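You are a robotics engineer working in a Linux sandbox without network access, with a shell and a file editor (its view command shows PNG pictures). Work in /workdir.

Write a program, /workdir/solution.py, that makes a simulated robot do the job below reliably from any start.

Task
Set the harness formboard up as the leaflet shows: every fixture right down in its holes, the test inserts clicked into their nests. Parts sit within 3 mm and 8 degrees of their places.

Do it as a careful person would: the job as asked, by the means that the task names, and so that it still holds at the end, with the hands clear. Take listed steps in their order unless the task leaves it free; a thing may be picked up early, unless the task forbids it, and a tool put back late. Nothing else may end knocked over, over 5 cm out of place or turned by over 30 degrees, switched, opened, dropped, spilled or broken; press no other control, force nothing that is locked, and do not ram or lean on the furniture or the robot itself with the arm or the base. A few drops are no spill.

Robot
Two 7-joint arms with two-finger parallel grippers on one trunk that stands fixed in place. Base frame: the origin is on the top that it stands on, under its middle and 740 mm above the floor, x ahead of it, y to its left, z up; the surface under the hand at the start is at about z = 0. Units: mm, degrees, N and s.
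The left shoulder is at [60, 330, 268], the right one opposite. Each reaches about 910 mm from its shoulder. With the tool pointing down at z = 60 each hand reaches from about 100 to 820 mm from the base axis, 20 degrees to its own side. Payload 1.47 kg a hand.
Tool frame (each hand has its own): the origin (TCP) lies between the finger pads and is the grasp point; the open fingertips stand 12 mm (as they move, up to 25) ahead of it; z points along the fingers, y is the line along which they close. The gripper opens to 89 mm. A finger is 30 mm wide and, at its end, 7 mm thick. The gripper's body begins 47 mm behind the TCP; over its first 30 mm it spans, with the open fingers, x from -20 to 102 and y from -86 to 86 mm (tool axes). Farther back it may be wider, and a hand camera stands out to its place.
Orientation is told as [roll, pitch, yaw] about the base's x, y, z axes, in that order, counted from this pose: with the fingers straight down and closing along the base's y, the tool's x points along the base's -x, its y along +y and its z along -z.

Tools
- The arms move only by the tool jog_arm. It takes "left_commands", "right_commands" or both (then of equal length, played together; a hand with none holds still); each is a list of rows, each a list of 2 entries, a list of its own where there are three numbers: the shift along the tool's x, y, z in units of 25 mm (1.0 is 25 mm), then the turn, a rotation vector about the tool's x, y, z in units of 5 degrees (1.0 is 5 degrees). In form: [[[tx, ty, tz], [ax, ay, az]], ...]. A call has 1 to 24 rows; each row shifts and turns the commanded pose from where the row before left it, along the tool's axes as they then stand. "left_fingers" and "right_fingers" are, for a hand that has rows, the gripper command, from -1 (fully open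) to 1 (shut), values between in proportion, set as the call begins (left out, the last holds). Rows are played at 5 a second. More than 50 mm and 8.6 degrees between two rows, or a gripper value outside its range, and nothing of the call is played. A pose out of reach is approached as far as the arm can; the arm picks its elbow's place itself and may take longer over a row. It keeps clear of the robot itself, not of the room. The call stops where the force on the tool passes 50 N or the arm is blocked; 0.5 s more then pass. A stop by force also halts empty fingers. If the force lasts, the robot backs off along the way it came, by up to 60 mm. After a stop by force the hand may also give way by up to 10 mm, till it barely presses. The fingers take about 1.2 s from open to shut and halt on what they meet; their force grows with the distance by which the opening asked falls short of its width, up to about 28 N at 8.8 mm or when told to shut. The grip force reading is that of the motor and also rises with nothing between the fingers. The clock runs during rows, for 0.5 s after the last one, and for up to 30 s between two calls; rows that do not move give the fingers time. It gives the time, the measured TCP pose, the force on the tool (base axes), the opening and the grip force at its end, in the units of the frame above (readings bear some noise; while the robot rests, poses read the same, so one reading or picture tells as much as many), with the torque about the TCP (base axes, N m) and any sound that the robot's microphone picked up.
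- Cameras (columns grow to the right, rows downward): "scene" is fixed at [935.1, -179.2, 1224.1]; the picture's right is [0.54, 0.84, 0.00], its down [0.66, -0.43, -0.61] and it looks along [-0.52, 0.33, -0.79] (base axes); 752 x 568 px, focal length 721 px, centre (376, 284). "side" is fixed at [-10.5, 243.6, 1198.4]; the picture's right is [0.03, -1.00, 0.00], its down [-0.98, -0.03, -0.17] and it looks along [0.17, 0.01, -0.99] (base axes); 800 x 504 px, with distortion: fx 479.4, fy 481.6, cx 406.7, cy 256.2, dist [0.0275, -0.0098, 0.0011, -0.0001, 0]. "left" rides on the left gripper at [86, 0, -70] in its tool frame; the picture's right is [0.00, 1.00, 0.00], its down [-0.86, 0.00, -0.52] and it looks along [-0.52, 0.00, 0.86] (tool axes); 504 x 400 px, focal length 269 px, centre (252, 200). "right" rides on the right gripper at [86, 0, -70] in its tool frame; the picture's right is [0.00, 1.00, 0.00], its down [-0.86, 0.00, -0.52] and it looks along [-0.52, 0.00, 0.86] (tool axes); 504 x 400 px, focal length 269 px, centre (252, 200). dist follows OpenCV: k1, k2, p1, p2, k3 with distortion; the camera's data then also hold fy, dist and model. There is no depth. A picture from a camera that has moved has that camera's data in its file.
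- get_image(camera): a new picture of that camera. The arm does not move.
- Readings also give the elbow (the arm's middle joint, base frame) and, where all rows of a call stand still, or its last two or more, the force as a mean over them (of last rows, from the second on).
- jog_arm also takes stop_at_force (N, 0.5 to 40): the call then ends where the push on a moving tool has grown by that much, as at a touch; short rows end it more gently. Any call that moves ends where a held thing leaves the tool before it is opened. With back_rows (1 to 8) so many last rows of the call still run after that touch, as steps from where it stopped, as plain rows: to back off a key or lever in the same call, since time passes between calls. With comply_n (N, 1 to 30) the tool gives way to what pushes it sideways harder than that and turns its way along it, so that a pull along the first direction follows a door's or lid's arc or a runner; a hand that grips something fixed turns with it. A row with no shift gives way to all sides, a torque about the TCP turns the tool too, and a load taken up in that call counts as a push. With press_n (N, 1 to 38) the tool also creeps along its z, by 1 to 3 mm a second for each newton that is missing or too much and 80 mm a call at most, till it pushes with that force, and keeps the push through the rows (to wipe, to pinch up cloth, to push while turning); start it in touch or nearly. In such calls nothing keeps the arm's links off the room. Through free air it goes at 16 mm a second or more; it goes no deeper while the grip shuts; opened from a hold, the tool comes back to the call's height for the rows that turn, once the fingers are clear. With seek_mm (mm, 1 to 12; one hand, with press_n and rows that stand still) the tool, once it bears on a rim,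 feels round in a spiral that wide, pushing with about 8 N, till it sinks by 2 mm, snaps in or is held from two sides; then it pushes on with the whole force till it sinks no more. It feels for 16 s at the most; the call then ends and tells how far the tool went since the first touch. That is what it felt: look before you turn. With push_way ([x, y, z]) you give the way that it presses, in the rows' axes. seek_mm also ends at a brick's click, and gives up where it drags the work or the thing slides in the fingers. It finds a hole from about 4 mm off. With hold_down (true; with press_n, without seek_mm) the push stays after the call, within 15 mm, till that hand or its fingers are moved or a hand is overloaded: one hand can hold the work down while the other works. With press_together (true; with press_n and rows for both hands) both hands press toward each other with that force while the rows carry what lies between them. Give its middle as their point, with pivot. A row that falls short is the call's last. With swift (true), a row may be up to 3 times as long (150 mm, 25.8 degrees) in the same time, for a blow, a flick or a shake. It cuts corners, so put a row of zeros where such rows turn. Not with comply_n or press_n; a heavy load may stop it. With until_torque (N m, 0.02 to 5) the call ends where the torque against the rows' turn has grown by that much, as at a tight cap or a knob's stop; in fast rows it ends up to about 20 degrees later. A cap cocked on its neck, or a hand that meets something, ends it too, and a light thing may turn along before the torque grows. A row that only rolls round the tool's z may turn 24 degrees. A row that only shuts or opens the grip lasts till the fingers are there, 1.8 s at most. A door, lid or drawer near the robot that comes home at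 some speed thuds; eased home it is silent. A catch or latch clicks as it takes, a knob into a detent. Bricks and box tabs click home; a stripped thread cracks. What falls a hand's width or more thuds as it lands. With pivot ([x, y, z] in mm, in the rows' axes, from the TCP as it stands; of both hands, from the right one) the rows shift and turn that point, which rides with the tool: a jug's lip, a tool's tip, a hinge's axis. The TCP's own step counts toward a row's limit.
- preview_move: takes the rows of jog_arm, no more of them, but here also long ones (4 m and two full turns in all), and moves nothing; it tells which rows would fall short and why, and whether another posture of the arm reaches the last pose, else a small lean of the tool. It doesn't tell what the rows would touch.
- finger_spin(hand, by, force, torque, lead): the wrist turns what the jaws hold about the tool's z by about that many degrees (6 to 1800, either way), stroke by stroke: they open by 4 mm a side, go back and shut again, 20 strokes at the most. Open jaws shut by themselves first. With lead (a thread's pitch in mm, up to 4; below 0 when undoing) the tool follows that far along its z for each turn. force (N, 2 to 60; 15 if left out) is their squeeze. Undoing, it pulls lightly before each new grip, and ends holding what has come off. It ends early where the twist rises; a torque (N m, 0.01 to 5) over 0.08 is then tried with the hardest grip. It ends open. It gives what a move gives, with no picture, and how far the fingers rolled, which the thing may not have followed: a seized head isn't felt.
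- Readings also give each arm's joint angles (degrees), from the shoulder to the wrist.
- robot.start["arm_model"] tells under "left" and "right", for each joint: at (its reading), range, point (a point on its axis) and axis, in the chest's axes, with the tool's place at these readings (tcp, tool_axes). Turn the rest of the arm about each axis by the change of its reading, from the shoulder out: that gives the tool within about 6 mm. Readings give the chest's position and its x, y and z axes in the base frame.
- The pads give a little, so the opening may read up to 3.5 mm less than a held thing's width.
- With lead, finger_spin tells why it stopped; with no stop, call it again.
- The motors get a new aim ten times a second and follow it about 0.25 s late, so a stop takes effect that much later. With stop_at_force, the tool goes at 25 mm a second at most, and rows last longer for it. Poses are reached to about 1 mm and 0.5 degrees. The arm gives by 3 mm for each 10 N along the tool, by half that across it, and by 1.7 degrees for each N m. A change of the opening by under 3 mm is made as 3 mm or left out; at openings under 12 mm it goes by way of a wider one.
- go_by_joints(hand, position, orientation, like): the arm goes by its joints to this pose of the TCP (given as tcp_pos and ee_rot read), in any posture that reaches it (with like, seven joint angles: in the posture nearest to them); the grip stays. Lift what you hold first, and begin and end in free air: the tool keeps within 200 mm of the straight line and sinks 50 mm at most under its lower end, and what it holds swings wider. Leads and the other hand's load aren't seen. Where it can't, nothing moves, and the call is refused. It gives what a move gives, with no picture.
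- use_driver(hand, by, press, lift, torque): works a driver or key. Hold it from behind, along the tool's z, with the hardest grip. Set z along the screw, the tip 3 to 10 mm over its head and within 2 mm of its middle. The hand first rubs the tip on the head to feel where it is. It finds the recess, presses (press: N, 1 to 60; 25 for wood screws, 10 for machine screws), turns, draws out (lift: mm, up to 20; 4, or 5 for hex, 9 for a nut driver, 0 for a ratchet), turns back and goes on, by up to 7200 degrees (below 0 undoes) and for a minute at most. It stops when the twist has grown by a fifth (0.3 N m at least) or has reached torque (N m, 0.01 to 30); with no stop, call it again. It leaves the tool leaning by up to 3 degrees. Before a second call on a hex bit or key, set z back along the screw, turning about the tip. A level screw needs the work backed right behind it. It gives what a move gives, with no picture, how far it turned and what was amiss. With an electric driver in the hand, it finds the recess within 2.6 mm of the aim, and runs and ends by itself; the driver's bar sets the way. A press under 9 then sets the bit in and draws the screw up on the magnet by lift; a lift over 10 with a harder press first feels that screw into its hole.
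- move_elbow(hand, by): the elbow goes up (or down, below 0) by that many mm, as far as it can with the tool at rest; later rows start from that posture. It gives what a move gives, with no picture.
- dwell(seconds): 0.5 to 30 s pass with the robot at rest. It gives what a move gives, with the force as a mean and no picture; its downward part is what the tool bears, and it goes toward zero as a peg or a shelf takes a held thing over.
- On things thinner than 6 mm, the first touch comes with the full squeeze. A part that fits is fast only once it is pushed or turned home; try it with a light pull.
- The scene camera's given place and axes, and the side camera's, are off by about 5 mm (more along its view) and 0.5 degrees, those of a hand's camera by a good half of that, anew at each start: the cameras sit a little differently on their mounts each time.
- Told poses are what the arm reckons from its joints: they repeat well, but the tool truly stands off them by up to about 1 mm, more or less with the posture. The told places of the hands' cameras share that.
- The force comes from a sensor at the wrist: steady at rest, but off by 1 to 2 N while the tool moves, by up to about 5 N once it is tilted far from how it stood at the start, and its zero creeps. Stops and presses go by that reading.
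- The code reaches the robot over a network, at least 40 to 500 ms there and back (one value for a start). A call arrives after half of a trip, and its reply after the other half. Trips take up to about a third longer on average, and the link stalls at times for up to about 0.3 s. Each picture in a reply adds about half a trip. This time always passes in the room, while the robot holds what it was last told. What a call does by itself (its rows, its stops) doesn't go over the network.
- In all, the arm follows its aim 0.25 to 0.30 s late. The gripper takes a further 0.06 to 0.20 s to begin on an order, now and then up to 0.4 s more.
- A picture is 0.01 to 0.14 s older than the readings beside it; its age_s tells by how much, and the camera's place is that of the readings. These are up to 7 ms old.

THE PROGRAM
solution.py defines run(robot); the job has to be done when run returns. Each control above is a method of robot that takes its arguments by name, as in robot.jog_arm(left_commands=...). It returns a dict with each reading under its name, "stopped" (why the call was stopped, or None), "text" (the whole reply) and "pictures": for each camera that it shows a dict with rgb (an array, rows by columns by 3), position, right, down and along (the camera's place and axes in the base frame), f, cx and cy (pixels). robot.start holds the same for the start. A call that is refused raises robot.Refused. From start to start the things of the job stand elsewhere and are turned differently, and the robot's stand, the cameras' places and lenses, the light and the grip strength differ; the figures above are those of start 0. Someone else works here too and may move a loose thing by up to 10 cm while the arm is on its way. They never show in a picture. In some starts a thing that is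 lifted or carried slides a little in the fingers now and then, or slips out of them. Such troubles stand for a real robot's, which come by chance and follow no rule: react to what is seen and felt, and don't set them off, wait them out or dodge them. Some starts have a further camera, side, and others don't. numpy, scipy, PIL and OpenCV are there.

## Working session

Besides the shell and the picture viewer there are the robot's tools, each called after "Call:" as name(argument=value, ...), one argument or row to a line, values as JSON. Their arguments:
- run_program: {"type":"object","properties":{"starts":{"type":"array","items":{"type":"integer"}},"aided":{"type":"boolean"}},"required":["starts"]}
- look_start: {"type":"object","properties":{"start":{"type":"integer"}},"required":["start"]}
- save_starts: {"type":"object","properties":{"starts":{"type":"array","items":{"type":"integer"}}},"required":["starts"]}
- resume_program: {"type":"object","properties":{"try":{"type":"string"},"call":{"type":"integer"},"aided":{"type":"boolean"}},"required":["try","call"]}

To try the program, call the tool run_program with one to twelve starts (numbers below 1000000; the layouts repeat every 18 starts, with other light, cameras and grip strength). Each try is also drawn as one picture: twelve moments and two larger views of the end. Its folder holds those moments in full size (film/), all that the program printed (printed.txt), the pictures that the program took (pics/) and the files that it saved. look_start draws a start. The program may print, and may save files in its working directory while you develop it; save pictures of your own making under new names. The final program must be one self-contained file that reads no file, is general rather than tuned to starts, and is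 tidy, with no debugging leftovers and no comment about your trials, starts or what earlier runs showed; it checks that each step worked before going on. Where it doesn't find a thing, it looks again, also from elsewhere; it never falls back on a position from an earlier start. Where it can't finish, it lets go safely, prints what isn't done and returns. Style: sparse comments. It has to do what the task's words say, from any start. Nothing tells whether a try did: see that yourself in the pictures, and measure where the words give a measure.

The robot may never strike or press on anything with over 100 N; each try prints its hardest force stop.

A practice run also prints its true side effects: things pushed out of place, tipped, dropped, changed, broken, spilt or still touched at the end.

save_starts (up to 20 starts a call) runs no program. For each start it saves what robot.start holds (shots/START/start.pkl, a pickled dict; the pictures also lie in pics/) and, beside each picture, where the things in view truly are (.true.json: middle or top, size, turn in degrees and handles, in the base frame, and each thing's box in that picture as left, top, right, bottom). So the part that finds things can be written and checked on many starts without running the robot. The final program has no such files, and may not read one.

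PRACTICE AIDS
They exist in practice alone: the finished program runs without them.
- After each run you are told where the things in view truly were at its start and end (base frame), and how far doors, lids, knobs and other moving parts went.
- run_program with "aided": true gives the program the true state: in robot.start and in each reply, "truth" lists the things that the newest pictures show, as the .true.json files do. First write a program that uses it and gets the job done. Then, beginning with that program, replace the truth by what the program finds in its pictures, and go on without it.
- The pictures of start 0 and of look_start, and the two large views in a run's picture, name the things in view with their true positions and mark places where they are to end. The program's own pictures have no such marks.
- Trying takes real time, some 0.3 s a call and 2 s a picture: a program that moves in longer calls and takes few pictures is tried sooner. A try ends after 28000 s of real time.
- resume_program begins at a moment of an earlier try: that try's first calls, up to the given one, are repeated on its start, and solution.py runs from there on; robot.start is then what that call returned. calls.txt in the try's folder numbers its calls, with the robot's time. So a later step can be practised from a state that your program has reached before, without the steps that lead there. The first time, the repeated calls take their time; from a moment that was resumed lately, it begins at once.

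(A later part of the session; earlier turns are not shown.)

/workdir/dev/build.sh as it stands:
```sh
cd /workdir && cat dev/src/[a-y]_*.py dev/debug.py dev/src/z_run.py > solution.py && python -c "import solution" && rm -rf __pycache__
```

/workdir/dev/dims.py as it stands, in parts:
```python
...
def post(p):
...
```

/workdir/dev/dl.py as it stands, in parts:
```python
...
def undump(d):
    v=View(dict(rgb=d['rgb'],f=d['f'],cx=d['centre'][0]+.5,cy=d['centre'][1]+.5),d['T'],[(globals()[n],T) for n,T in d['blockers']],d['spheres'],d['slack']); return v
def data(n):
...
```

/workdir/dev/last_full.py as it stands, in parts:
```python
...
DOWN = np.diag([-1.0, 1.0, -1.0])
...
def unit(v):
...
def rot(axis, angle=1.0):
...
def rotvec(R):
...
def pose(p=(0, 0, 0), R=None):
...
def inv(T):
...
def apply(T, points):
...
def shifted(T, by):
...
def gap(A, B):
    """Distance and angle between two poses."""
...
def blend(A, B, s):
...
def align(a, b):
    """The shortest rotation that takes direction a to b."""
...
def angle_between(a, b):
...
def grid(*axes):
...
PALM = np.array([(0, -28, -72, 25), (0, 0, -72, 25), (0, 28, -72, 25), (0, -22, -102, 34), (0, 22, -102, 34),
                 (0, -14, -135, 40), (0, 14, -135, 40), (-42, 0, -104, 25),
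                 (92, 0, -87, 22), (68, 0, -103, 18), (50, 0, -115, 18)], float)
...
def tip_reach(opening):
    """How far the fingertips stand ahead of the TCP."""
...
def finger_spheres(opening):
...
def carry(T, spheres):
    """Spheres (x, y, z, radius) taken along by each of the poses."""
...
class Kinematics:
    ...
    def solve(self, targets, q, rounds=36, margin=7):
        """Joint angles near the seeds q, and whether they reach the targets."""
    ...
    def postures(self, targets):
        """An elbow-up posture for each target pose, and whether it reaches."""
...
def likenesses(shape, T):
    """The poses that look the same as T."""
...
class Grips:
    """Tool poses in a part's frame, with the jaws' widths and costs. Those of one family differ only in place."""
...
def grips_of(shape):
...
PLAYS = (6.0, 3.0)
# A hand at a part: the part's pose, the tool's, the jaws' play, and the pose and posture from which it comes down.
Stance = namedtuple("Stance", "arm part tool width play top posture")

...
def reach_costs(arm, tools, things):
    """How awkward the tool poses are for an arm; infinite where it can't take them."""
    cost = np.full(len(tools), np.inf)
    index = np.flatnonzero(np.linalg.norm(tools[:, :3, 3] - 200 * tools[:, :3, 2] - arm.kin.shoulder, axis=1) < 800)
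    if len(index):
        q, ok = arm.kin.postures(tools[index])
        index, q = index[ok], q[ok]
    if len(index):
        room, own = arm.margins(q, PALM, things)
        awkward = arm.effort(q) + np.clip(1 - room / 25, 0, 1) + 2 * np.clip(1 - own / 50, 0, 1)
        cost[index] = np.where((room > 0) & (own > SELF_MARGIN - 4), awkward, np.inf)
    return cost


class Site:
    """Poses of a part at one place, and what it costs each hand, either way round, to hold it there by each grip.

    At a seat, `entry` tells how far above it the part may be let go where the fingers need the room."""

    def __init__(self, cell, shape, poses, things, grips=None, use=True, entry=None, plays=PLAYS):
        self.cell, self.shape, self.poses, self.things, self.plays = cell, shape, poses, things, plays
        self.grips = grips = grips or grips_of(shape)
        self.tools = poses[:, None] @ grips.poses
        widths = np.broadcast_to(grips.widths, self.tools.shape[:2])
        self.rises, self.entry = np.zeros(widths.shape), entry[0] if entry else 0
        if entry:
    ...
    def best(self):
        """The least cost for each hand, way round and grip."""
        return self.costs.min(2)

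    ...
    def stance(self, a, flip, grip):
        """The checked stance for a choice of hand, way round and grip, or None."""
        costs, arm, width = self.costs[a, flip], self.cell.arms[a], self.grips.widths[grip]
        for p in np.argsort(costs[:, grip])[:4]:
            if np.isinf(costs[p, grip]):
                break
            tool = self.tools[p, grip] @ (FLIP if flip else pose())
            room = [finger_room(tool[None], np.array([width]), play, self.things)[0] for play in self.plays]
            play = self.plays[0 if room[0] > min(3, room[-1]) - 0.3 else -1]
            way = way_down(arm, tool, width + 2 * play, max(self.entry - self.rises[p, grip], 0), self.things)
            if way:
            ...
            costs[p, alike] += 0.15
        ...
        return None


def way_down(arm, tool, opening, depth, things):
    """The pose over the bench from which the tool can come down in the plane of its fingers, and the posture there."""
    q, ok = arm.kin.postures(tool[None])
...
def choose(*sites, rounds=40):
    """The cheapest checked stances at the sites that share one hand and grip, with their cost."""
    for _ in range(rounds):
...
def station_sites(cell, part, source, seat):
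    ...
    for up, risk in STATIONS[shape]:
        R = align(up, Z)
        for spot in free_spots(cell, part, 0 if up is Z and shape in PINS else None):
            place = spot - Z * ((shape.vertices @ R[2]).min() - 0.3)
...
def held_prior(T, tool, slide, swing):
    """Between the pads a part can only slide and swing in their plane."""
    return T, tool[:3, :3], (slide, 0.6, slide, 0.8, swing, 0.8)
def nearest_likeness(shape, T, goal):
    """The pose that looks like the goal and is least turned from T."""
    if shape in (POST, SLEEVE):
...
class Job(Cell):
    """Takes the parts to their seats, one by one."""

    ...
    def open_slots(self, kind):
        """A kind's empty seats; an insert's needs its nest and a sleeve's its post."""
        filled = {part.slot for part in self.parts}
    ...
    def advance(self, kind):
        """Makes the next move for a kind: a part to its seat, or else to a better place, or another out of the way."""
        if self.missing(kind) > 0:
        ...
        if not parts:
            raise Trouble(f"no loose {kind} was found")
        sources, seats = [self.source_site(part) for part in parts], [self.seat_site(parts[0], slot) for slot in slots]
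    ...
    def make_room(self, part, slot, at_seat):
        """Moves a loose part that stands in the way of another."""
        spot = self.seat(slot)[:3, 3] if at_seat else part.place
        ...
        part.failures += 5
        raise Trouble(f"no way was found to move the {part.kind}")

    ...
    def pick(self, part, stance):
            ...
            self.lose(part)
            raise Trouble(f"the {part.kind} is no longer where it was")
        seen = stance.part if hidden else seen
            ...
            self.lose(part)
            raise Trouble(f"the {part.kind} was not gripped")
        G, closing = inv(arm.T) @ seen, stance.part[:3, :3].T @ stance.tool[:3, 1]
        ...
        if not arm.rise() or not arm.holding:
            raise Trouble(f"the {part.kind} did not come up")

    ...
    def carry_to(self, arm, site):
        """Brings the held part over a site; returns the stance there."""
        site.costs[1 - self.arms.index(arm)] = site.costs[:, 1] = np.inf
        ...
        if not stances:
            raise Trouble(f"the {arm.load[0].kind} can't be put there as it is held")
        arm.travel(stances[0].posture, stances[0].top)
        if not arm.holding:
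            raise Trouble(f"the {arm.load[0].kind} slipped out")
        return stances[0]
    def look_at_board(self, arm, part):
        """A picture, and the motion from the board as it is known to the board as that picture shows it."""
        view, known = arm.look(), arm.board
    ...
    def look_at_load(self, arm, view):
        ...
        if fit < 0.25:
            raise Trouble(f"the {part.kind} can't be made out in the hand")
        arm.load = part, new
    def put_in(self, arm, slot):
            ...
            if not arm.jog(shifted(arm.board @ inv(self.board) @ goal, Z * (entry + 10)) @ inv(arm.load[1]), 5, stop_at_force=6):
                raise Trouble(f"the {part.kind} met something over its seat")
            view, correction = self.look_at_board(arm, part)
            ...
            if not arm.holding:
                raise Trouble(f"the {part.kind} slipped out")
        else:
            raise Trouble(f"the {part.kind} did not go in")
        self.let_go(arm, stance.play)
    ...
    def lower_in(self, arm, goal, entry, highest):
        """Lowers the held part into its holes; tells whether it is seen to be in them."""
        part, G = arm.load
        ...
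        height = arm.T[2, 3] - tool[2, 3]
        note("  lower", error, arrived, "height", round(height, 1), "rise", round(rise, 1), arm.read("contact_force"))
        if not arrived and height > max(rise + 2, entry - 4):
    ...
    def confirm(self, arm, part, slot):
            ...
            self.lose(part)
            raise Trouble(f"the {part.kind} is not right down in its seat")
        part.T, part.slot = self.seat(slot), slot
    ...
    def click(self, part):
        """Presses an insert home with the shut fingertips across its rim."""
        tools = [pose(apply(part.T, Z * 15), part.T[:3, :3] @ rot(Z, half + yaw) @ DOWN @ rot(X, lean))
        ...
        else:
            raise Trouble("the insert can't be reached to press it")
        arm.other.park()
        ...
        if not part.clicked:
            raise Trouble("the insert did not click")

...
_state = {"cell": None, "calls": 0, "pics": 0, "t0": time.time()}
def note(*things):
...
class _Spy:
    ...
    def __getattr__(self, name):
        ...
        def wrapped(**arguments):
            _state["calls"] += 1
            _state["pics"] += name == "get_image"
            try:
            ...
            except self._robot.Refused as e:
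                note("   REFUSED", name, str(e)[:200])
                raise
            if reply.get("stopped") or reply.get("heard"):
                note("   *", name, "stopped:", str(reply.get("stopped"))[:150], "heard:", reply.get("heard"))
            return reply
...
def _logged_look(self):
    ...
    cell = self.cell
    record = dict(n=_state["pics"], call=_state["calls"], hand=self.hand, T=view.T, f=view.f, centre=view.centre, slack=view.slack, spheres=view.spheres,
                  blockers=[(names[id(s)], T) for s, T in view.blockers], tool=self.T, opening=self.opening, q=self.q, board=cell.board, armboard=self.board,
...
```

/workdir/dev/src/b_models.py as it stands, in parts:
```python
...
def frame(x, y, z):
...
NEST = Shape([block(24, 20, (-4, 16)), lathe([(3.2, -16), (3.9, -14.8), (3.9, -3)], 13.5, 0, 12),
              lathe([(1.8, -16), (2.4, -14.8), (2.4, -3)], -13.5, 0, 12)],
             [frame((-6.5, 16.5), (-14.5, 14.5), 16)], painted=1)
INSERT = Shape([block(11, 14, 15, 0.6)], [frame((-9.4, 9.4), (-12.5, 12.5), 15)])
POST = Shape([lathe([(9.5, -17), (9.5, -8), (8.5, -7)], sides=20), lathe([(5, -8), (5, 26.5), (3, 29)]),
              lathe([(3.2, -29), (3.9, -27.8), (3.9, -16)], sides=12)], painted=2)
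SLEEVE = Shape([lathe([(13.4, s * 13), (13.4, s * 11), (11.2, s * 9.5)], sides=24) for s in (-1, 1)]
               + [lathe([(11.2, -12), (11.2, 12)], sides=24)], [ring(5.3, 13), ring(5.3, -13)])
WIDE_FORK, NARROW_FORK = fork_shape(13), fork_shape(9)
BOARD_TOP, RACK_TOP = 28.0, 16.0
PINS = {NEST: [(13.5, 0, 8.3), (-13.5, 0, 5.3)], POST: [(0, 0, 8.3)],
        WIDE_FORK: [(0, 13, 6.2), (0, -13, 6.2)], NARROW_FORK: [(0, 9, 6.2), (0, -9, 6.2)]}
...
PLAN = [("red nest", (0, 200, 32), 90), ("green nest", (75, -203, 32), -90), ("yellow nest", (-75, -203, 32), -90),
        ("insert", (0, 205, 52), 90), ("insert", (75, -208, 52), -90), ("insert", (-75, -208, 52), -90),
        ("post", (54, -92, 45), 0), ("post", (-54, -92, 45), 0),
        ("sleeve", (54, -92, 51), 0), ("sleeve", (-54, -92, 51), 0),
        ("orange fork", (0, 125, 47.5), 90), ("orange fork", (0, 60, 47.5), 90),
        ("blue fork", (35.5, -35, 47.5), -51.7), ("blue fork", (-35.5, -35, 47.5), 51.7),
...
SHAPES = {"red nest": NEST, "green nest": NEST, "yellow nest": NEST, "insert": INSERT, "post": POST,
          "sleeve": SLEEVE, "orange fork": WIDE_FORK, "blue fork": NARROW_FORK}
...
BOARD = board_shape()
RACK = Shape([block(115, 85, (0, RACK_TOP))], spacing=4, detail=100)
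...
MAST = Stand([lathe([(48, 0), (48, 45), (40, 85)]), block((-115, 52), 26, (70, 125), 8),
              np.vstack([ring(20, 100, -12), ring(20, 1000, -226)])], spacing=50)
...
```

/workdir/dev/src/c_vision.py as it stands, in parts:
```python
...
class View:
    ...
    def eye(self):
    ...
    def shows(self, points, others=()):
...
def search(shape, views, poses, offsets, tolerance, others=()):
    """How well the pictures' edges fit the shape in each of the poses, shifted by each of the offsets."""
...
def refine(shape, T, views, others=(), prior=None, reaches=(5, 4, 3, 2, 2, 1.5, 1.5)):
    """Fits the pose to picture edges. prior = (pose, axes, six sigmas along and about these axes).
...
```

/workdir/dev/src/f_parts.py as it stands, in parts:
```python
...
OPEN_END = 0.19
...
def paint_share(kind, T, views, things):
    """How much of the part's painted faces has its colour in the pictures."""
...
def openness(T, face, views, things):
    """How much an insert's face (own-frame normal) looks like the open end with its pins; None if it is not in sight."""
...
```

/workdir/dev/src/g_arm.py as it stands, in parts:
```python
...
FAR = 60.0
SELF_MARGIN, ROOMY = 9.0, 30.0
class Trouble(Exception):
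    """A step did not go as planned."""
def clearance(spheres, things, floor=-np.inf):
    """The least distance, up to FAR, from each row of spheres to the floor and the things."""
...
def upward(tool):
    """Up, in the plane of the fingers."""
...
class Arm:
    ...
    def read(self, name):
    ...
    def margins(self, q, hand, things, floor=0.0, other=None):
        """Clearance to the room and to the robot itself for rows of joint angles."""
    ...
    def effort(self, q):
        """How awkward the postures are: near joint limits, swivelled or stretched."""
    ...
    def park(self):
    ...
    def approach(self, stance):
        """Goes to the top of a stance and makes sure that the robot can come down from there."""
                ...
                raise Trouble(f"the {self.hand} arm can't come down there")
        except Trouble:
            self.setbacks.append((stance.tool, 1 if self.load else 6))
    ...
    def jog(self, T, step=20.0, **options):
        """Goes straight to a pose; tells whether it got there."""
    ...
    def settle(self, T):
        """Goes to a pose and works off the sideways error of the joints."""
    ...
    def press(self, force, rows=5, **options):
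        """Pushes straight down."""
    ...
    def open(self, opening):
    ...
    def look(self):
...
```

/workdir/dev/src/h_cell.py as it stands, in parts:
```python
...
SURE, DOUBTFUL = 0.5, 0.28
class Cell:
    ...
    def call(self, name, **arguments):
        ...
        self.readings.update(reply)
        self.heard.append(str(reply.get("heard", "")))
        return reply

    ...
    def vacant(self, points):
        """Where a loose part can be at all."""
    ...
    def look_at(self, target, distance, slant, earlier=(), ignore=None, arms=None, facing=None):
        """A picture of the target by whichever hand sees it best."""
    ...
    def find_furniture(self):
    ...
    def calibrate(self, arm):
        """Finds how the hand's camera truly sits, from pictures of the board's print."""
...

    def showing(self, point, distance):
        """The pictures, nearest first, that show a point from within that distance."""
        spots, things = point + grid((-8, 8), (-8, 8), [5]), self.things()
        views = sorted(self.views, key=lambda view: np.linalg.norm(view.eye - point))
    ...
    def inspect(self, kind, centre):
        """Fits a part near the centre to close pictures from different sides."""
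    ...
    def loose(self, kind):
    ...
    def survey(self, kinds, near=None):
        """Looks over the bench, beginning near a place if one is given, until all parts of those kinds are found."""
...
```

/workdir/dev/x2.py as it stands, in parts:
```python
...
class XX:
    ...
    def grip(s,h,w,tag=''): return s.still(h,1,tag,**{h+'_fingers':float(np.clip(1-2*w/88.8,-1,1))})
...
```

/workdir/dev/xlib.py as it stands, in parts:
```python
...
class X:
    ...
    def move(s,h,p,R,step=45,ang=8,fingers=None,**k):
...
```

```bash
cd /workdir && cat > dev/src/j_plan.py <<'E'


# ---------------------------------------------------------------- choosing how to move a part

FLIP = pose(R=rot(Z, 180))
# Heights over its resting place: where a part meets its holes, and between which it may be let go; and how deep it sinks.
Entry = namedtuple("Entry", "meets lowest highest sinks")
ENTRY = {shape: Entry(12, 0.5, 6.5, 12) for shape in PINS} | {INSERT: Entry(11, 2, 5, 11), SLEEVE: Entry(36, 0.5, 22, 0)}
ON_TOP = Entry(0, 0, 12, 0)
PLAYS = (6.0, 3.0)
# A hand at a part: the part's pose, the tool's, the jaws' play, and the pose and posture from which it comes down.
Stance = namedtuple("Stance", "arm part tool width play top posture")


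def finger_room(tools, widths, play, things, floor=0.0):
    room = np.full(len(tools), FAR)
    for width in np.unique(widths):
        spheres = np.vstack([finger_spheres(width), finger_spheres(width + 2 * play), PALM[:7] + [0, 0, 0, 3]])
        for k in np.array_split(np.flatnonzero(widths == width), len(tools) // 2000 + 1):
            if len(k):
                room[k] = clearance(carry(tools[k], spheres), things, floor)
    return room


def lowest_tips(tools, widths):
    tips = tools[..., 2, 3] + tools[..., 2, 2] * tip_reach(widths)
    return tips - 15 * np.abs(tools[..., 2, 0]) - (widths / 2 + 7) * np.abs(tools[..., 2, 1])


def release_height(shape, T, tools, widths, entry):
    """How far over its resting pose T a part is let go, so that the fingertips stay off the surface."""
    surface = apply(T, shape.vertices)[:, 2].min() + entry.sinks
    return np.maximum(surface + 1.8 - lowest_tips(tools, widths), entry.lowest)


def reach_costs(arm, tools, things):
    """How awkward the tool poses are for an arm; infinite where it can't take them."""
    cost = np.full(len(tools), np.inf)
    index = np.flatnonzero(np.linalg.norm(tools[:, :3, 3] - 200 * tools[:, :3, 2] - arm.kin.shoulder, axis=1) < 800)
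    if len(index):
        q, ok = arm.kin.postures(tools[index])
        index, q = index[ok], q[ok]
    if len(index):
        room, own = arm.margins(q, PALM, things)
        awkward = arm.effort(q) + np.clip(1 - room / 25, 0, 1) + 4 * np.clip(1 - own / 50, 0, 1) ** 2
        cost[index] = np.where((room > 0) & (own > SELF_MARGIN - 5), awkward, np.inf)
    return cost


def setback_costs(arm, tools):
    """Tool poses like those that went wrong before cost more."""
    cost = np.zeros(tools.shape[:-2])
    for T, penalty in arm.setbacks:
        distance = np.linalg.norm(tools[..., :3, 3] - T[:3, 3], axis=-1)
        turned = np.sum(tools[..., :3, :3] * T[:3, :3], axis=(-1, -2)) < 1 + 2 * np.cos(np.radians(10))
        cost += penalty * np.exp(-(distance / 12) ** 2) * ~turned
    return cost


class Site:
    """Poses of a part at one place, and what it costs each hand, either way round, to hold it there by each grip.

    With an entry, the part is brought there and may be let go a little higher where the fingers need the room."""

    def __init__(self, cell, shape, poses, things, grips=None, use=True, entry=None, plays=PLAYS):
        self.cell, self.poses, self.things, self.plays = cell, poses, things, plays
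        self.grips = grips = grips or grips_of(shape)
        self.tools = poses[:, None] @ grips.poses
        widths = np.broadcast_to(grips.widths, self.tools.shape[:2])
        self.rises, self.depth = np.zeros(widths.shape), entry.meets if entry else 0
        if entry:
            self.rises = release_height(shape, poses[0], self.tools, widths, entry)
            self.tools[..., 2, 3] += self.rises
            use = use & (self.rises <= entry.highest)
        tilt, roll = np.degrees(np.arccos(np.clip(-self.tools[..., 2, 2], -1, 1))), np.abs(self.tools[..., 2, 1])
        use = use & (tilt < 68) & (roll < (0.2 if shape in (POST, SLEEVE) else 0.65)) & (lowest_tips(self.tools, widths) > 1.4)

        def near(shapes):
            return [(s, T) for s, T in shapes if s.distance(apply(inv(T), poses[:1, :3, 3]))[0] < 130]

        cost, self.room = np.full(widths.shape, np.inf), np.full(widths.shape, -np.inf)
        for k, play in enumerate(plays):
            todo = use & (cost > 0.7)
            self.room[todo] = room = finger_room(self.tools[todo], widths[todo], play, near(things))
            cost[todo] = np.minimum(cost[todo], np.where(room > 1.4, 1.2 / np.maximum(room, 1) + 0.6 * k, np.inf))
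        todo, body = np.isfinite(cost), near([(MAST, pose()), *(arm.column for arm in cell.arms)])
        if body:
            own = finger_room(self.tools[todo], widths[todo], plays[-1], body, -np.inf)
            cost[todo] += np.where(own > SELF_MARGIN, 5 * np.clip(1 - own / ROOMY, 0, 1) ** 2, np.inf)
        cost += 0.5 * (tilt / 45) ** 2 + 2 * roll + self.rises / (20 if self.depth else 3)
        self.costs = np.array([[cost + setback_costs(arm, self.tools @ T) for T in (pose(), FLIP)] for arm in cell.arms])
        groups = [(p, members) for family in np.unique(grips.families)
                  for members in [np.flatnonzero(grips.families == family)]
                  for p in np.flatnonzero(np.isfinite(cost[:, members]).any(1))]
        if groups:
            tools = np.array([self.tools[p, m[(cost[p, m] + grips.costs[m]).argmin()]] for p, m in groups])
            for a, arm in enumerate(cell.arms):
                reach = reach_costs(arm, np.vstack([tools, tools @ FLIP]), things).reshape(2, -1)
                for (p, members), both in zip(groups, reach.T):
                    self.costs[a, :, p, members] += both

    @property
    def best(self):
        """The least cost for each hand, way round and grip."""
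        return self.costs.min(2)

    @property
    def usable(self):
        return np.isfinite(self.costs).any((0, 1, 2))

    def only(self, arm):
        """Rules out all but that hand, the way round that the grips give."""
        self.costs[self.cell.arms.index(arm.other)] = self.costs[:, 1] = np.inf
        return self

    def skewed_grips(self):
        """Slightly shifted and turned variants of the grips that leave the fingers most room."""
        index = np.argsort(-self.room.max(0), kind="stable")[:200]
        skews = grid((-1, 0, 1), range(-6, 7, 2))
        poses = self.grips.poses[index, None] @ np.array([pose(X * x, rot(Z, turn)) for x, turn in skews])
        widths, costs, families = (np.repeat(a[index, None], len(skews), 1)
                                   for a in (self.grips.widths, self.grips.costs, self.grips.families))
        return Grips(poses.reshape(-1, 4, 4), widths.ravel(), (costs + np.abs(skews[:, 1]) / 10).ravel(),
                     (20 * families + skews[:, 1]).ravel())

    def stance(self, a, flip, grip):
        """The checked stance for a choice of hand, way round and grip, or None."""
        costs, arm, width = self.costs[a, flip], self.cell.arms[a], self.grips.widths[grip]
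        for p in np.argsort(costs[:, grip])[:4]:
            if np.isinf(costs[p, grip]):
                break
            tool = self.tools[p, grip] @ (FLIP if flip else pose())
            room = [finger_room(tool[None], np.array([width]), play, self.things)[0] for play in self.plays]
            for play in self.plays[0 if room[0] > min(3, room[-1]) - 0.3 else -1:]:
                way = way_down(arm, tool, width + 2 * play, max(self.depth - self.rises[p, grip], 0), self.things)
                if way:
                    return Stance(arm, shifted(self.poses[p], Z * self.rises[p, grip]), tool, width, play, *way)
            alike = (self.grips.families == self.grips.families[grip])
            costs[p, alike] += 0.15
            costs[p, alike & (np.linalg.norm(self.grips.poses - self.grips.poses[grip], axis=(1, 2)) < 3.5)] = np.inf
        return None


def way_down(arm, tool, opening, depth, things):
    """The pose over the bench from which the tool can come down in the plane of its fingers, and the posture there."""
    q, ok = arm.kin.postures(tool[None])
    if not ok[0]:
        return None
    up, hand = upward(tool), np.vstack([PALM + [0, 0, 0, 2], finger_spheres(opening)])
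    height = max(arm.cell.headroom - (carry(tool[None], hand)[0] @ [0, 0, 1, -1]).min(), depth + 40) / up[2]
    outward, ways = unit((tool[:3, 3] - arm.kin.shoulder) * [1, 1, 0]), []
    for aside in (0, -100 * tool[:3, 2] * [1, 1, 0], 60 * outward, -60 * outward):
        middle = shifted(tool, up * (depth + 25))
        top = shifted(tool, up * height + aside)
        way = np.array([blend(tool, middle, s) for s in (0, 0.3, 0.6)] + [blend(middle, top, s) for s in np.linspace(0, 1, 6)])
        path, ok = arm.kin.solve(way, np.repeat(q, len(way), 0))
        if ok.all():
            room, own = arm.margins(path, hand, things)
            if room.min() > 1.2 and room[-1] > 10 and own.min() > SELF_MARGIN:
                ways.append((own[-1], top, path[-1]))
                if own[-1] > ROOMY:
                    break
    return max(ways, key=lambda way: way[0])[1:] if ways else None


def choose(*sites, rounds=60):
    """The cheapest checked stances at the sites that share one hand and grip, with their cost."""
    for _ in range(rounds):
        total = sum(site.best for site in sites) + sites[0].grips.costs
        choice = np.unravel_index(total.argmin(), total.shape)
        if np.isinf(total[choice]):
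            break
        stances = list(itertools.takewhile(bool, (site.stance(*choice) for site in sites)))
        if len(stances) == len(sites):
            return total[choice], stances
    return np.inf, None


def estimate(*sites):
    return (sum(site.best for site in sites) + sites[0].grips.costs).min()


def free_spots(cell, part, racks):
    """Roomy places on the table, and on the racks if these are allowed, well apart and best first."""
    points = grid(np.arange(130, 641, 15), cell.board[1, 3] + np.arange(-555, 556, 15), [0])
    room, things = np.full(len(points), 110.0), cell.things(part) + cell.frame()
    for shape, T in things:
        inside = (shape.high - np.abs(apply(inv(T), points)))[:, :2].min(1)
        on_top = (inside > 35) & (shape is RACK and racks)
        points[on_top, 2] = RACK_TOP
        distance = shape.distance(apply(inv(T), points * [1, 1, 0] + 14 * Z)) + 25 * (shape in (RACK, BOARD))
        room = np.where(on_top, room, np.minimum(room, distance))
    radii = np.array([np.linalg.norm((points - arm.kin.shoulder)[:, :2], axis=1) for arm in cell.arms])
    score = room - np.abs(radii - 470).min(0) / 6 - np.abs(points[:, 1] - cell.board[1, 3]) / 20
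    score[(room < 65) | ~cell.vacant(points)] = -np.inf
    spots = []
    while len(spots) < 6 and np.isfinite(score.max()):
        spots.append(points[score.argmax()])
        score[np.linalg.norm(points - spots[-1], axis=1) < 170] = -np.inf
    return spots


# The sides that may be up when a part is put down on the way, with a cost for the risk that it topples or rolls.
STATIONS = {NEST: [(Z, 0.5), (Y, 0), (-Y, 0)], INSERT: [(Z, 0), (X, 0), (Y, 0)], POST: [(Z, 1), (X, 1)],
            SLEEVE: [(Z, 0), (X, 4)], WIDE_FORK: [(X, 0), (Z, 1)], NARROW_FORK: [(X, 0), (Z, 1)]}


def stations(cell, part, grips, fetch, onward):
    """Sets of poses in which to put a part down, cheapest first with the move that follows.

    fetch tells what it costs each hand, either way round, to get the part by each of the grips; onward is its next site."""
    shape, things, options = part.shape, cell.things(part), []
    for up, risk in STATIONS[shape] + [(part.T[2, :3], 8)]:
        R = align(up, Z)
        for spot in free_spots(cell, part, not (shape in PINS and up[2] > 0.5)):
            place = spot - Z * ((shape.vertices @ R[2]).min() - 0.3)
            yaws = [0] if up is Z and shape in (POST, SLEEVE) else range(0, 180 if up is Z and shape is not NEST else 360, 30)
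            poses = np.array([likenesses(shape, pose(place, rot(Z, yaw) @ R)) for yaw in yaws])

            def leg(grips, costs, entry):
                site = Site(cell, shape, np.vstack(poses), things, grips, np.isfinite(costs).any((0, 1)), entry, PLAYS[:1])
                return (site.costs.reshape(2, 2, *poses.shape[:2], -1).min(3) + (costs + grips.costs)[:, :, None]).min((0, 1, 3))

            there = leg(grips, fetch, ON_TOP) + risk
            if np.isfinite(there).any():
                options += zip(there + np.minimum(leg(onward.grips, onward.best, None), 14 - 2 * up[2]), poses)
        if len(options) and risk == STATIONS[shape][-1][1] and up is STATIONS[shape][-1][0] and min(o[0] for o in options) < 20:
            break
    return [poses for cost, poses in sorted(options, key=lambda option: option[0]) if np.isfinite(cost)]
E
python - <<'E'
s=open('/workdir/dev/src/j_plan.py').read()
s=s.replace("""        if len(options) and risk == STATIONS[shape][-1][1] and up is STATIONS[shape][-1][0] and min(o[0] for o in options) < 20:
            break
""","")
s=s.replace("""        R = align(up, Z)
        for spot in free_spots""","""        if any(cost < risk + 2 for cost, _ in options):
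            continue
        R = align(up, Z)
        for spot in free_spots""")
open('/workdir/dev/src/j_plan.py','w').write(s)
E
cat > dev/src/k_job.py <<'E'


# ---------------------------------------------------------------- the job

def held_prior(T, tool, slide, swing):
    """Between the pads a part can only slide and swing in their plane."""
    return T, tool[:3, :3], (slide, 0.6, slide, 0.8, swing, 0.8)


def nearest_likeness(shape, T, goal):
    """The pose that looks like the goal and is least turned from T."""
    if shape in (POST, SLEEVE):
        axis = goal[:3, 2] * (-1 if shape is SLEEVE and goal[:3, 2] @ T[:3, 2] < 0 else 1)
        return pose(goal[:3, 3], align(T[:3, 2], axis) @ T[:3, :3])
    return min(likenesses(shape, goal), key=lambda U: gap(T, U)[1])


def near_pose(shape, T, goal, distance, angle):
    return np.all(np.array(gap(T, nearest_likeness(shape, T, goal))) < (distance, angle))


class Job(Cell):
    """Takes the parts to their seats, one by one."""

    def __init__(self, robot):
        super().__init__(robot)
        self.lost = []

    def seat(self, slot):
        _, place, turn = PLAN[slot]
        return self.board @ pose(place, rot(Z, turn))

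    def open_slots(self, kind):
        """A kind's empty seats; an insert's needs its nest and a sleeve's its post."""
        filled = {part.slot for part in self.parts}
        under = {"insert": 3, "sleeve": 2}.get(kind)
        return [slot for slot, (name, _, _) in enumerate(PLAN)
                if name == kind and slot not in filled and (not under or slot - under in filled)]

    def unclicked(self):
        return [part for part in self.parts if part.shape is INSERT and part.slot is not None and not part.clicked]

    def source_site(self, part, grips=None):
        return Site(self, part.shape, likenesses(part.shape, part.T), self.things(part), grips)

    def seat_site(self, part, slot, grips=None):
        poses = likenesses(part.shape, self.seat(slot))
        return Site(self, part.shape, poses, self.things(part), grips, entry=ENTRY[part.shape], plays=PLAYS[1:])

    def advance(self, kind):
        """Makes the next move for a kind: a part to its seat, or else to a better place, or another out of the way."""
        if not self.loose(kind):
            self.survey([kind])
        slots, parts = self.open_slots(kind), self.loose(kind)
        if not parts:
            raise Trouble(f"no loose {kind} was found")
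        for part, slot in itertools.product(parts, slots):
            if near_pose(part.shape, part.T, self.seat(slot), 2.8, 6):
                return self.confirm(part, slot, [])
        sources, seats = [self.source_site(part) for part in parts], [self.seat_site(parts[0], slot) for slot in slots]
        costs = np.array([[min(estimate(source, seat), 12) - 4 * min(part.fit, SURE) for seat in seats]
                          for part, source in zip(parts, sources)])
        i, j = min(zip(*linear_sum_assignment(costs)), key=lambda pair: costs[pair])
        part, source, slot = parts[i], sources[i], slots[j]
        seat = self.seat_site(part, slot)
        cost, stances = choose(source, seat)
        note("plan", kind, part.place, part.T[2, :3], "slot", slot, "cost", round(cost, 1))
        if cost > 9 and seat.usable.any() and self.move_aside(part, seat, cost):
            return None
        if not stances:
            return self.make_room(part, slot, choose(seat)[1] is None)
        self.pick(part, stances[0])
        return self.put_in(stances[0].arm, slot)

    def move_aside(self, part, onward, limit=np.inf):
        """Puts a part down where it can be taken better; tells whether there was such a move."""
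        source = self.source_site(part)
        if choose(source)[1] is None:
            source = self.source_site(part, source.skewed_grips())
        if estimate(source) > limit - 3 or not source.usable.any():
            return False
        for poses in stations(self, part, source.grips, source.best, onward)[:8]:
            cost, stances = choose(source, Site(self, part.shape, poses, self.things(part), source.grips, source.usable, ON_TOP))
            if cost < limit:
                note("station", poses[0][:3, 3], poses[0][2, :3], cost)
                self.pick(part, stances[0])
                self.put_down(stances[0].arm, poses)
                return True
        return False

    def make_room(self, part, slot, at_seat):
        """Moves a loose part that stands in the way of another."""
        spot = self.seat(slot)[:3, 3] if at_seat else part.place
        near = [p for p in self.parts if p is not part and p.slot is None and np.linalg.norm(p.place - spot) < 130]
        for other in sorted(near, key=lambda p: np.linalg.norm(p.place - spot)):
            note("make room", other.kind, other.place)
            if self.move_aside(other, self.source_site(other)):
                return
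        self.doubts.append((part.kind, part.place))
        self.lose(part)
        raise Trouble(f"no way was found to move the {part.kind}")

    def lose(self, part):
        self.parts.remove(part)
        self.lost.append(part)

    def pick(self, part, stance):
        arm, shape, opening = stance.arm, part.shape, stance.width + 2 * stance.play
        arm.open(opening)
        arm.approach(stance)
        view, things = arm.look(), self.things(part)
        view.slack = 0.3
        seen, fit = refine(shape, stance.part, [view], things, (stance.part, np.eye(3), (1.5, 1.5, 0.3, 0.5, 0.5, 2)))
        hidden = view.shows(apply(seen, shape.points), things).mean() < 0.4
        note("pick", part.kind, arm.hand, stance.width, stance.play, "tilt", round(angle_between(stance.tool[:3, 2], -Z)), "seen", seen[:3, 3] - stance.part[:3, 3], round(gap(seen, stance.part)[1], 1), fit, paint_share(part.kind, seen, [view], things), "hidden" * int(hidden))
        self.views = [view]
        if not hidden and (fit < 0.25 or gap(seen, stance.part)[0] > 3.5):
            self.lose(part)
            raise Trouble(f"the {part.kind} is no longer where it was")
        seen = stance.part if hidden else seen
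        tool = seen @ inv(stance.part) @ stance.tool
        up, self.views = upward(tool), []
        down = arm.jog(shifted(tool, up * 25), 5, stop_at_force=8) and arm.settle(shifted(tool, up * 12))
        down = down and (arm.jog(shifted(arm.aim, -up * 12), 3, stop_at_force=5) or gap(arm.T, tool)[0] < 2.5)
        if down:
            arm.open(0)
        note("  grasp", down, arm.T[:3, 3] - tool[:3, 3], arm.opening)
        if not down or not -3.5 < arm.opening - stance.width < 1.5:
            arm.open(opening)
            arm.setbacks.append((stance.tool, 2))
            self.doubts += [(part.kind, part.place)] * int(down)
            self.lose(part)
            raise Trouble(f"the {part.kind} was not gripped")
        G, closing = inv(arm.T) @ seen, stance.part[:3, :3].T @ stance.tool[:3, 1]
        G = pose(G[:3, 3] * [1, 0, 1], align(G[:3, :3] @ closing.round(), Y) @ G[:3, :3])
        arm.load, arm.width, height = (part, G), stance.width, arm.T[2, 3]
        arm.rise()
        if arm.T[2, 3] < height + 15 or not arm.holding:
            arm.setbacks.append((stance.tool, 2))
            raise Trouble(f"the {part.kind} did not come up")

    def held_grip(self, arm):
        return Grips([inv(arm.load[1])], [arm.width], [0.0], [0])

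    def carry_to(self, arm, site):
        """Brings the held part over a site; returns the stance there."""
        cost, stances = choose(site.only(arm))
        if cost > 14:
            raise Trouble(f"the {arm.load[0].kind} can't be put there as it is held")
        arm.approach(stances[0])
        if not arm.holding:
            raise Trouble(f"the {arm.load[0].kind} slipped out")
        return stances[0]

    def look_at_board(self, arm):
        """A picture, and the motion from the board as it is known to the board as that picture shows it."""
        view, known = arm.look(), arm.board
        view.slack = 0.01
        things = [(p.shape, arm.T @ arm.load[1] if arm.load and p is arm.load[0] else p.T) for p in self.parts]
        prior = (known, np.eye(3), (0.8, 0.8, 0.5, 0.05, 0.05, 0.15))
        local, fit = refine(BOARD, known, [view], things, prior, (4, 3, 2, 1.5, 1.5))
        note("  board", apply(local @ inv(known), arm.T[:3, 3]) - arm.T[:3, 3], fit)
        return view, (local if fit > 0.4 else known) @ inv(self.board)

    def look_at_load(self, arm, view):
        """Finds how the part sits between the pads, for it may have slid or swung; tells whether it can be made out."""
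        part, G = arm.load
        tool, things = arm.T, self.things()
        T, fit = refine(part.shape, tool @ G, [view], things, held_prior(tool @ G, tool, 0.5, 2))
        poses = np.array([tool @ pose([x, 0, z], rot(Y, a)) @ G
                          for x, z, a in grid(range(-12, 13, 2), range(-12, 17, 2), range(-36, 37, 6))])
        for k in np.argsort(-search(part.shape, [view], poses, np.zeros((1, 3)), 1.2, things)[:, 0])[:3]:
            U, other = refine(part.shape, poses[k], [view], things, held_prior(poses[k], tool, 3, 8))
            if other > fit + 0.1:
                T, fit = U, other - 0.1
        note("  load", (inv(tool) @ T)[:3, 3] - G[:3, 3], rotvec((inv(tool) @ T)[:3, :3] @ G[:3, :3].T), fit)
        if fit > 0.22:
            arm.load = part, inv(tool) @ T
        return fit > 0.22

    def put_in(self, arm, slot):
        part, stance = arm.load[0], None
        shape, entry = part.shape, ENTRY[part.shape]
        for _ in range(5):
            stance = stance or self.carry_to(arm, self.seat_site(part, slot, self.held_grip(arm)))
            goal, before = nearest_likeness(shape, stance.part, self.seat(slot)), arm.load[1]
            over = shifted(arm.board @ inv(self.board) @ goal, Z * (entry.meets + 10)) @ inv(before)
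            if not arm.jog(over, 5, stop_at_force=6):
                raise Trouble(f"the {part.kind} met something over its seat")
            view, correction = self.look_at_board(arm)
            if not self.look_at_load(arm, view):
                raise Trouble(f"the {part.kind} can't be made out in the hand")
            if not near_pose(shape, before, arm.load[1], 2.5, 5):
                arm.rise()
                stance = None
                continue
            self.heard = []
            if self.lower_in(arm, nearest_likeness(shape, arm.T @ arm.load[1], correction @ goal)):
                self.let_go(arm, stance.play)
                part.clicked = "snap" in self.heard
                view, correction = self.look_at_board(arm)
                view.T = inv(correction) @ view.T
                return self.confirm(part, slot, [view])
            arm.jog(shifted(arm.aim, Z * (entry.meets + 8)), 4, stop_at_force=20)
            if not arm.holding:
                raise Trouble(f"the {part.kind} slipped out")
        arm.setbacks.append((arm.T, 3))
        raise Trouble(f"the {part.kind} did not go in")

    def lower_in(self, arm, goal):
        """Lowers the held part into its holes; tells whether it is seen to be in them."""
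        part, G = arm.load
        tool, entry = goal @ inv(G), ENTRY[part.shape]
        rise = min(release_height(part.shape, goal, tool, arm.width, entry), entry.highest)
        arm.settle(shifted(tool, Z * (entry.meets + 2.5)))
        error = arm.T[:3, 3] - tool[:3, 3]
        arrived = arm.jog(shifted(arm.aim, Z * (rise - error[2])), 1.5, stop_at_force=3.5)
        note("  lower", error, arrived, "height", arm.T[2, 3] - tool[2, 3], "rise", rise, arm.read("contact_force"))
        if not arrived and arm.holding and arm.T[2, 3] - tool[2, 3] > max(rise + 2, entry.meets - 4):
            arm.press(9, 2, seek_mm=4)
            note("  seek", arm.T[:3, 3] - tool[:3, 3])
        if not arm.holding:
            raise Trouble(f"the {part.kind} slipped out")
        self.look_at_load(arm, self.look_at_board(arm)[0])
        T = arm.T @ arm.load[1]
        height = T[2, 3] - goal[2, 3]
        note("  in", T[:3, 3] - goal[:3, 3], gap(T, nearest_likeness(part.shape, T, goal))[1])
        return height < entry.meets - 3 and near_pose(part.shape, T, shifted(goal, Z * height), 3, 7)

    def let_go(self, arm, play):
        part, G = arm.load
        part.T, arm.load, self.views = arm.T @ G, None, []
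        arm.open(arm.width + 2 * play)
        self.call("dwell", seconds=0.5)
        arm.rise()

    def sits(self, part, slot, views, height, tilt):
        """Whether the pictures show the part in its seat, within that height and tilt."""
        goal, things = shifted(self.seat(slot), Z * (part.shape is INSERT and not part.clicked)), self.things(part)
        fits = [refine(part.shape, T, views, things, (T, np.eye(3), (0.4, 0.4, 3, 2, 2, 1)))
                for T in (shifted(goal, Z * rise) for rise in (0, 4, 8, 12))]
        T, fit = max(fits, key=lambda found: found[1] - 0.01 * abs(found[0][2, 3] - goal[2, 3]))
        note("  sits", part.kind, len(views), T[:3, 3] - goal[:3, 3], angle_between(T[:3, 2], Z), fit)
        if part.shape is INSERT and (openness(goal, Z, views, things) or 1) < OPEN_END - 0.03:
            return False
        return fit > 0.3 and abs(T[2, 3] - goal[2, 3]) < height and angle_between(T[:3, 2], Z) < tilt

    def confirm(self, part, slot, views):
        """Takes the part as seated once pictures show it right down; one picture will do only if it leaves no doubt."""
        part.slot, place = None, self.seat(slot)[:3, 3]
        for _ in range(4):
            limits = (2.3, 5) if len(views) > 1 else (1.5, 3.5 * (part.shape is not INSERT))
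            if views and self.sits(part, slot, views, *limits):
                part.T, part.slot = self.seat(slot), slot
                return
            if len(views) < 3:
                views = views + list(filter(None, [self.look_at(place, 200, 38, views, part)]))
        self.lose(part)
        raise Trouble(f"the {part.kind} is not right down in its seat")

    def click(self, part):
        """Presses an insert home with the shut fingertips across its rim."""
        tools = np.array([pose(apply(part.T, Z * 15), part.T[:3, :3] @ rot(Z, half + yaw) @ DOWN @ rot(X, lean))
                          @ pose([0, -7 * np.sign(lean), -tip_reach(0)])
                          for half, yaw, lean in grid((0, 180), (0, -20, 20), (0, -12, 12, -24, 24, -36, 36))])
        bias, things = (1 + tools[:, 2, 2]) * 15 + np.abs(tools[:, :3, 0] @ part.T[:3, 1]), self.things(part)
        options = [(cost + arm.parked, tool, arm) for arm in self.arms
                   for cost, tool in zip(reach_costs(arm, tools, things) + setback_costs(arm, tools) + bias, tools)]
        for cost, tool, arm in sorted(options, key=lambda option: option[0]):
            way = np.isfinite(cost) and way_down(arm, tool, 0, 0, things)
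            if way:
                break
        else:
            raise Trouble("the insert can't be reached to press it")
        arm.open(0)
        arm.approach(Stance(arm, part.T, tool, 0, 0, *way))
        arm.setbacks.append((tool, 1))
        view, correction = self.look_at_board(arm)
        tool, self.heard = correction @ tool, []
        if arm.jog(shifted(tool, Z * 15), 5, stop_at_force=5) and arm.settle(shifted(tool, Z * 6)):
            arm.jog(shifted(arm.aim, -Z * 10), 1, stop_at_force=3)
        touch = arm.T[2, 3] - tool[2, 3]
        for force in (20, 30, 38):
            if abs(touch) < 3.5 and "snap" not in self.heard:
                arm.press(force, 8)
                note("  press", force, touch, arm.T[:3, 3] - tool[:3, 3], arm.read("contact_force"))
        arm.rise()
        part.clicked, self.views = "snap" in self.heard, []
        if not part.clicked:
            self.confirm(part, part.slot, [])
            raise Trouble("the insert did not click")

    def put_down(self, arm, poses):
        part = arm.load[0]
        stance = self.carry_to(arm, Site(self, part.shape, poses, self.things(part), self.held_grip(arm), entry=ON_TOP))
        arm.jog(shifted(stance.tool, Z * 20), 5, stop_at_force=5)
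        self.look_at_load(arm, arm.look())
        tool = stance.part @ inv(arm.load[1])
        if gap(tool, stance.tool)[1] > 8:
            raise Trouble(f"the {part.kind} has swung in the hand")
        arm.jog(shifted(tool, Z * 5), 3, stop_at_force=5)
        arm.jog(shifted(tool, -Z * min(2, lowest_tips(tool, arm.width) - poses_floor(part.shape, poses) - 0.5)), 0.7, stop_at_force=2)
        note("  down", arm.T[:3, 3] - tool[:3, 3], arm.read("contact_force"))
        self.let_go(arm, stance.play)
        self.lose(part)

    def set_aside(self, arm):
        """Gets rid of a held part: at a free place if it can, else straight down where it is."""
        part, fetch = arm.load[0], np.full((2, 2, 1), np.inf)
        fetch[self.arms.index(arm), 0] = 0
        slot = next(slot for slot, (name, _, _) in enumerate(PLAN) if name == part.kind)
        onward = self.seat_site(part, (self.open_slots(part.kind) + [slot])[0])
        for attempt in range(4):
            if not arm.holding:
                return
            part.T = arm.T @ arm.load[1]
            options = stations(self, part, self.held_grip(arm), fetch, onward)
            try:
                if options:
                    return self.put_down(arm, options[min(attempt, len(options) - 1)])
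            except Trouble as trouble:
                note("TROUBLE", trouble)
                print("Trouble:", trouble)
                arm.rise()
        if arm.holding:
            arm.jog(shifted(arm.aim, -Z * arm.aim[2, 3]), 4, stop_at_force=3)
            self.let_go(arm, PLAYS[0])
            self.lose(part)

    def free_hands(self):
        for arm in self.arms:
            arm.rise()
            if arm.holding:
                self.set_aside(arm)
            if arm.load:
                part, G = arm.load
                part.T, arm.load = arm.T @ G, None
                self.lose(part)
                self.call("dwell", seconds=2)

    def find_lost(self):
        """Looks for strayed parts, first where they were last known to be."""
        while self.lost:
            part = self.lost.pop()
            found = self.inspect(part.kind, part.place) if part.place[2] < 70 else None
            if found and found.fit > SURE and not any(map(found.overlaps, self.parts)):
                self.parts.append(found)
            else:
                self.survey([part.kind], part.place)

    def prepare(self):
        self.find_furniture()
        for arm in self.arms[::-1]:
            self.calibrate(arm)
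        self.board = pose(blend(*(arm.board for arm in self.arms), 0.5)[:3, 3] * [1, 1, 0],
                          rot(Z, np.mean([rotvec(arm.board[:3, :3])[2] for arm in self.arms])))
        self.racks = [self.board @ pose([0, y, 0]) for y in (-360, 360)]
        self.survey(SHAPES)

    def fill(self, kind):
        """Works on one kind until its seats are filled, or until too much has gone wrong."""
        for _ in range(8 + 6 * len(self.open_slots(kind))):
            try:
                self.free_hands()
                self.find_lost()
                if kind == "insert" and self.unclicked():
                    self.click(self.unclicked()[0])
                elif self.open_slots(kind):
                    self.advance(kind)
                else:
                    return
            except Trouble as trouble:
                note("TROUBLE", trouble)
                print("Trouble:", trouble)

    def check(self):
        """Looks at every seated part once more; tells whether all of them still sit."""
        self.views, seated = [], [part for part in self.parts if part.slot is not None]
        for y in (-170, -60, 60, 170):
            self.look_at(apply(self.board, [0, y, BOARD_TOP]), 250, 30, self.views[-1:])
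        for part in seated:
            try:
                self.confirm(part, part.slot, self.showing(part.place, 320, part)[:2])
            except Trouble as trouble:
                note("TROUBLE", trouble)
                print("Trouble:", trouble)
        return not self.lost

    def undone(self):
        done = {part.slot for part in self.parts if part not in self.unclicked()}
        return [name for slot, (name, _, _) in enumerate(PLAN) if slot not in done]

    def do(self):
        self.prepare()
        for _ in range(3):
            for kind in SHAPES:
                self.fill(kind)
            self.free_hands()
            if self.check():
                return

    def withdraw(self):
        self.free_hands()
        for arm in self.arms:
            arm.park()
E
cat > dev/src/z_run.py <<'E'


def run(robot):
    job = Job(robot)
    for step in (job.do, job.withdraw):
        try:
            step()
        except Trouble as trouble:
            print("Trouble:", trouble)
    print("Not done:", ", ".join(job.undone())) if job.undone() else print("All parts are seated.")
E
python - <<'E'
def edit(f,*pairs):
    s=open(f'/workdir/dev/{f}.py').read()
    for a,b in pairs:
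        assert s.count(a)==1,(f,a,s.count(a))
        s=s.replace(a,b)
    open(f'/workdir/dev/{f}.py','w').write(s)
edit('src/k_job',("""        arm.jog(shifted(tool, -Z * min(2, lowest_tips(tool, arm.width) - poses_floor(part.shape, poses) - 0.5)), 0.7, stop_at_force=2)
""","""        arm.jog(shifted(tool, -Z * 1.5), 0.7, stop_at_force=2)
"""))
edit('src/h_cell',
('''        self.heard.append(str(reply.get("heard", "")))
''','''        self.heard += ["snap"] * ("snap" in str(reply.get("heard")))
'''),
("def showing(self, point, distance):","def showing(self, point, distance, ignore=None):"),
("grid((-8, 8), (-8, 8), [5]), self.things()","grid((-8, 8), (-8, 8), [5]), self.things(ignore)"))
edit('debug',
("""            if reply.get("stopped") or reply.get("heard"):
""","""            extra = {k: str(v)[:230] for k, v in reply.items() if not k.startswith(("left_", "right_", "chest")) and k not in ("t", "text", "stopped", "heard", "pictures")}
            if extra and "preview" not in name or "short" in str(extra):
                note("   +", name, extra)
            if reply.get("stopped") and "as much as was asked" not in reply["stopped"] and "it sank" not in reply["stopped"] or reply.get("heard"):
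"""),
("slack=view.slack,","slack=view.slack, gain=view.gain,"),
("""            _state["calls"] += 1
""","""            _state["calls"] += name != "preview_move"
"""),
("""                note("   REFUSED", name, str(e)[:200])
""","""                note("   REFUSED", name, str(e)[:200], {k: np.round(v, 0).tolist() if not isinstance(v, str) else v for k, v in arguments.items() if "commands" not in k})
"""))
edit('dl',("d['spheres'],d['slack']); return v","d['spheres'],d['slack'],d.get('gain',1.0)); return v"))
E
sh dev/build.sh; cat /tmp/t11.py; cat dev/fake.py
```

```text
exec(open('/workdir/dev/dl.py').read()); exec(open('/workdir/dev/fake.py').read())
fits=pickle.load(open('/tmp/fits.pkl','rb'))
def setup(n):
    d=data(n); c=Cell(Fake(n)); c.board,c.leaflet,c.headroom=pose(d['board'][:3,3]*[1,1,0]),d['leaflet'],105; c.racks=[c.board@pose([0,y,0]) for y in (-360,360)]
    for (t,vs),(k,T,f,e) in zip(d['close'],fits[n]):
        vs=[undump(v) for v in vs]; T=squared(SHAPES[k],T,vs,furn(d))
        if k=='insert':
            o=[openness(T,f,vs,furn(d)) for f in (Z,-Z)]; o=[OPEN_END if x is None else x for x in o]
            if o[1]>o[0]: T=T@pose(R=rot(X,180))
        c.parts.append(Part(k,T,f))
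    return c
if __name__=='__main__':
  for n in map(int,sys.argv[1:]):
    c=setup(n); t0=time.time(); print('start',n)
    for kind in SHAPES:
        slots=[i for i,p in enumerate(PLAN) if p[0]==kind]; sh=SHAPES[kind]
        for part,i in zip([p for p in c.parts if p.kind==kind],slots):
            t=time.time(); goal=c.board@pose(PLAN[i][1],rot(Z,PLAN[i][2]))
            a=Site(c,sh,likenesses(sh,part.T),c.things(part)); b=Site(c,sh,likenesses(sh,goal),c.things(part),entry=ENTRY[sh],plays=[3.])
            est=estimate(a,b); cost,st=choose(a,b)
            if not st or cost>4: print('  ',kind,part.place.round(),'tilt %d'%angle_between(part.T[:3,2],Z),'est %.1f cost %.1f'%(est,cost),'pick %.1f place %.1f'%(estimate(a),estimate(b)),st and (st[0].arm.hand,st[0].width,st[0].play,[round(angle_between(s.tool[:3,2],-Z)) for s in st]),'%.1fs'%(time.time()-t))
            part.T=goal
    print('  time',round(time.time()-t0))
# kinematic stand-in for the robot: no pictures, no contacts
class Fake:
    class Refused(Exception): pass
    def __init__(s,n):
        s.start=pickle.load(open(f'/workdir/shots/{n}/start.pkl','rb')); s.o={k:v for k,v in s.start.items() if k!='pictures'}
        ch=pose(s.o['chest position'],np.array(s.o['chest axes']).T); s.K={h:Kinematics(s.o['arm_model'][h],ch) for h in HANDS}; s.n=0
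    def put(s,h,T,like):
        q,ok=s.K[h].solve(T[None],np.array([like],float),margin=1)
        if not ok[0]: print('fake: unreachable',h,T[:3,3])
        T=s.K[h].forward(q)[0][0]; s.n+=1
        s.o.update({h+'_joint angles':q[0].tolist(),h+'_tcp_pos':T[:3,3].tolist(),h+'_ee_rot':Rotation.from_matrix(T[:3,:3]@DOWN).as_euler('xyz',degrees=True).tolist(),'stopped':None})
        return dict(s.o)
    def go_by_joints(s,hand,position,orientation,like): return s.put(hand,pose(position,Rotation.from_euler('xyz',orientation,degrees=True).as_matrix()@DOWN),like)
    def jog_arm(s,**k):
        h='left' if 'left_commands' in k else 'right'; T=tool(s.o,h)
        if h+'_fingers' in k: s.o[h+'_width']=(1-k[h+'_fingers'])*44.4
        for t,a in k[h+'_commands']: T=T@pose(np.array(t)*25,rot(np.array(a)*5))
        return s.put(h,T,s.o[h+'_joint angles'])
    def dwell(s,seconds): return dict(s.o)
    def get_image(s,camera): return {'pictures':s.start['pictures']}
```

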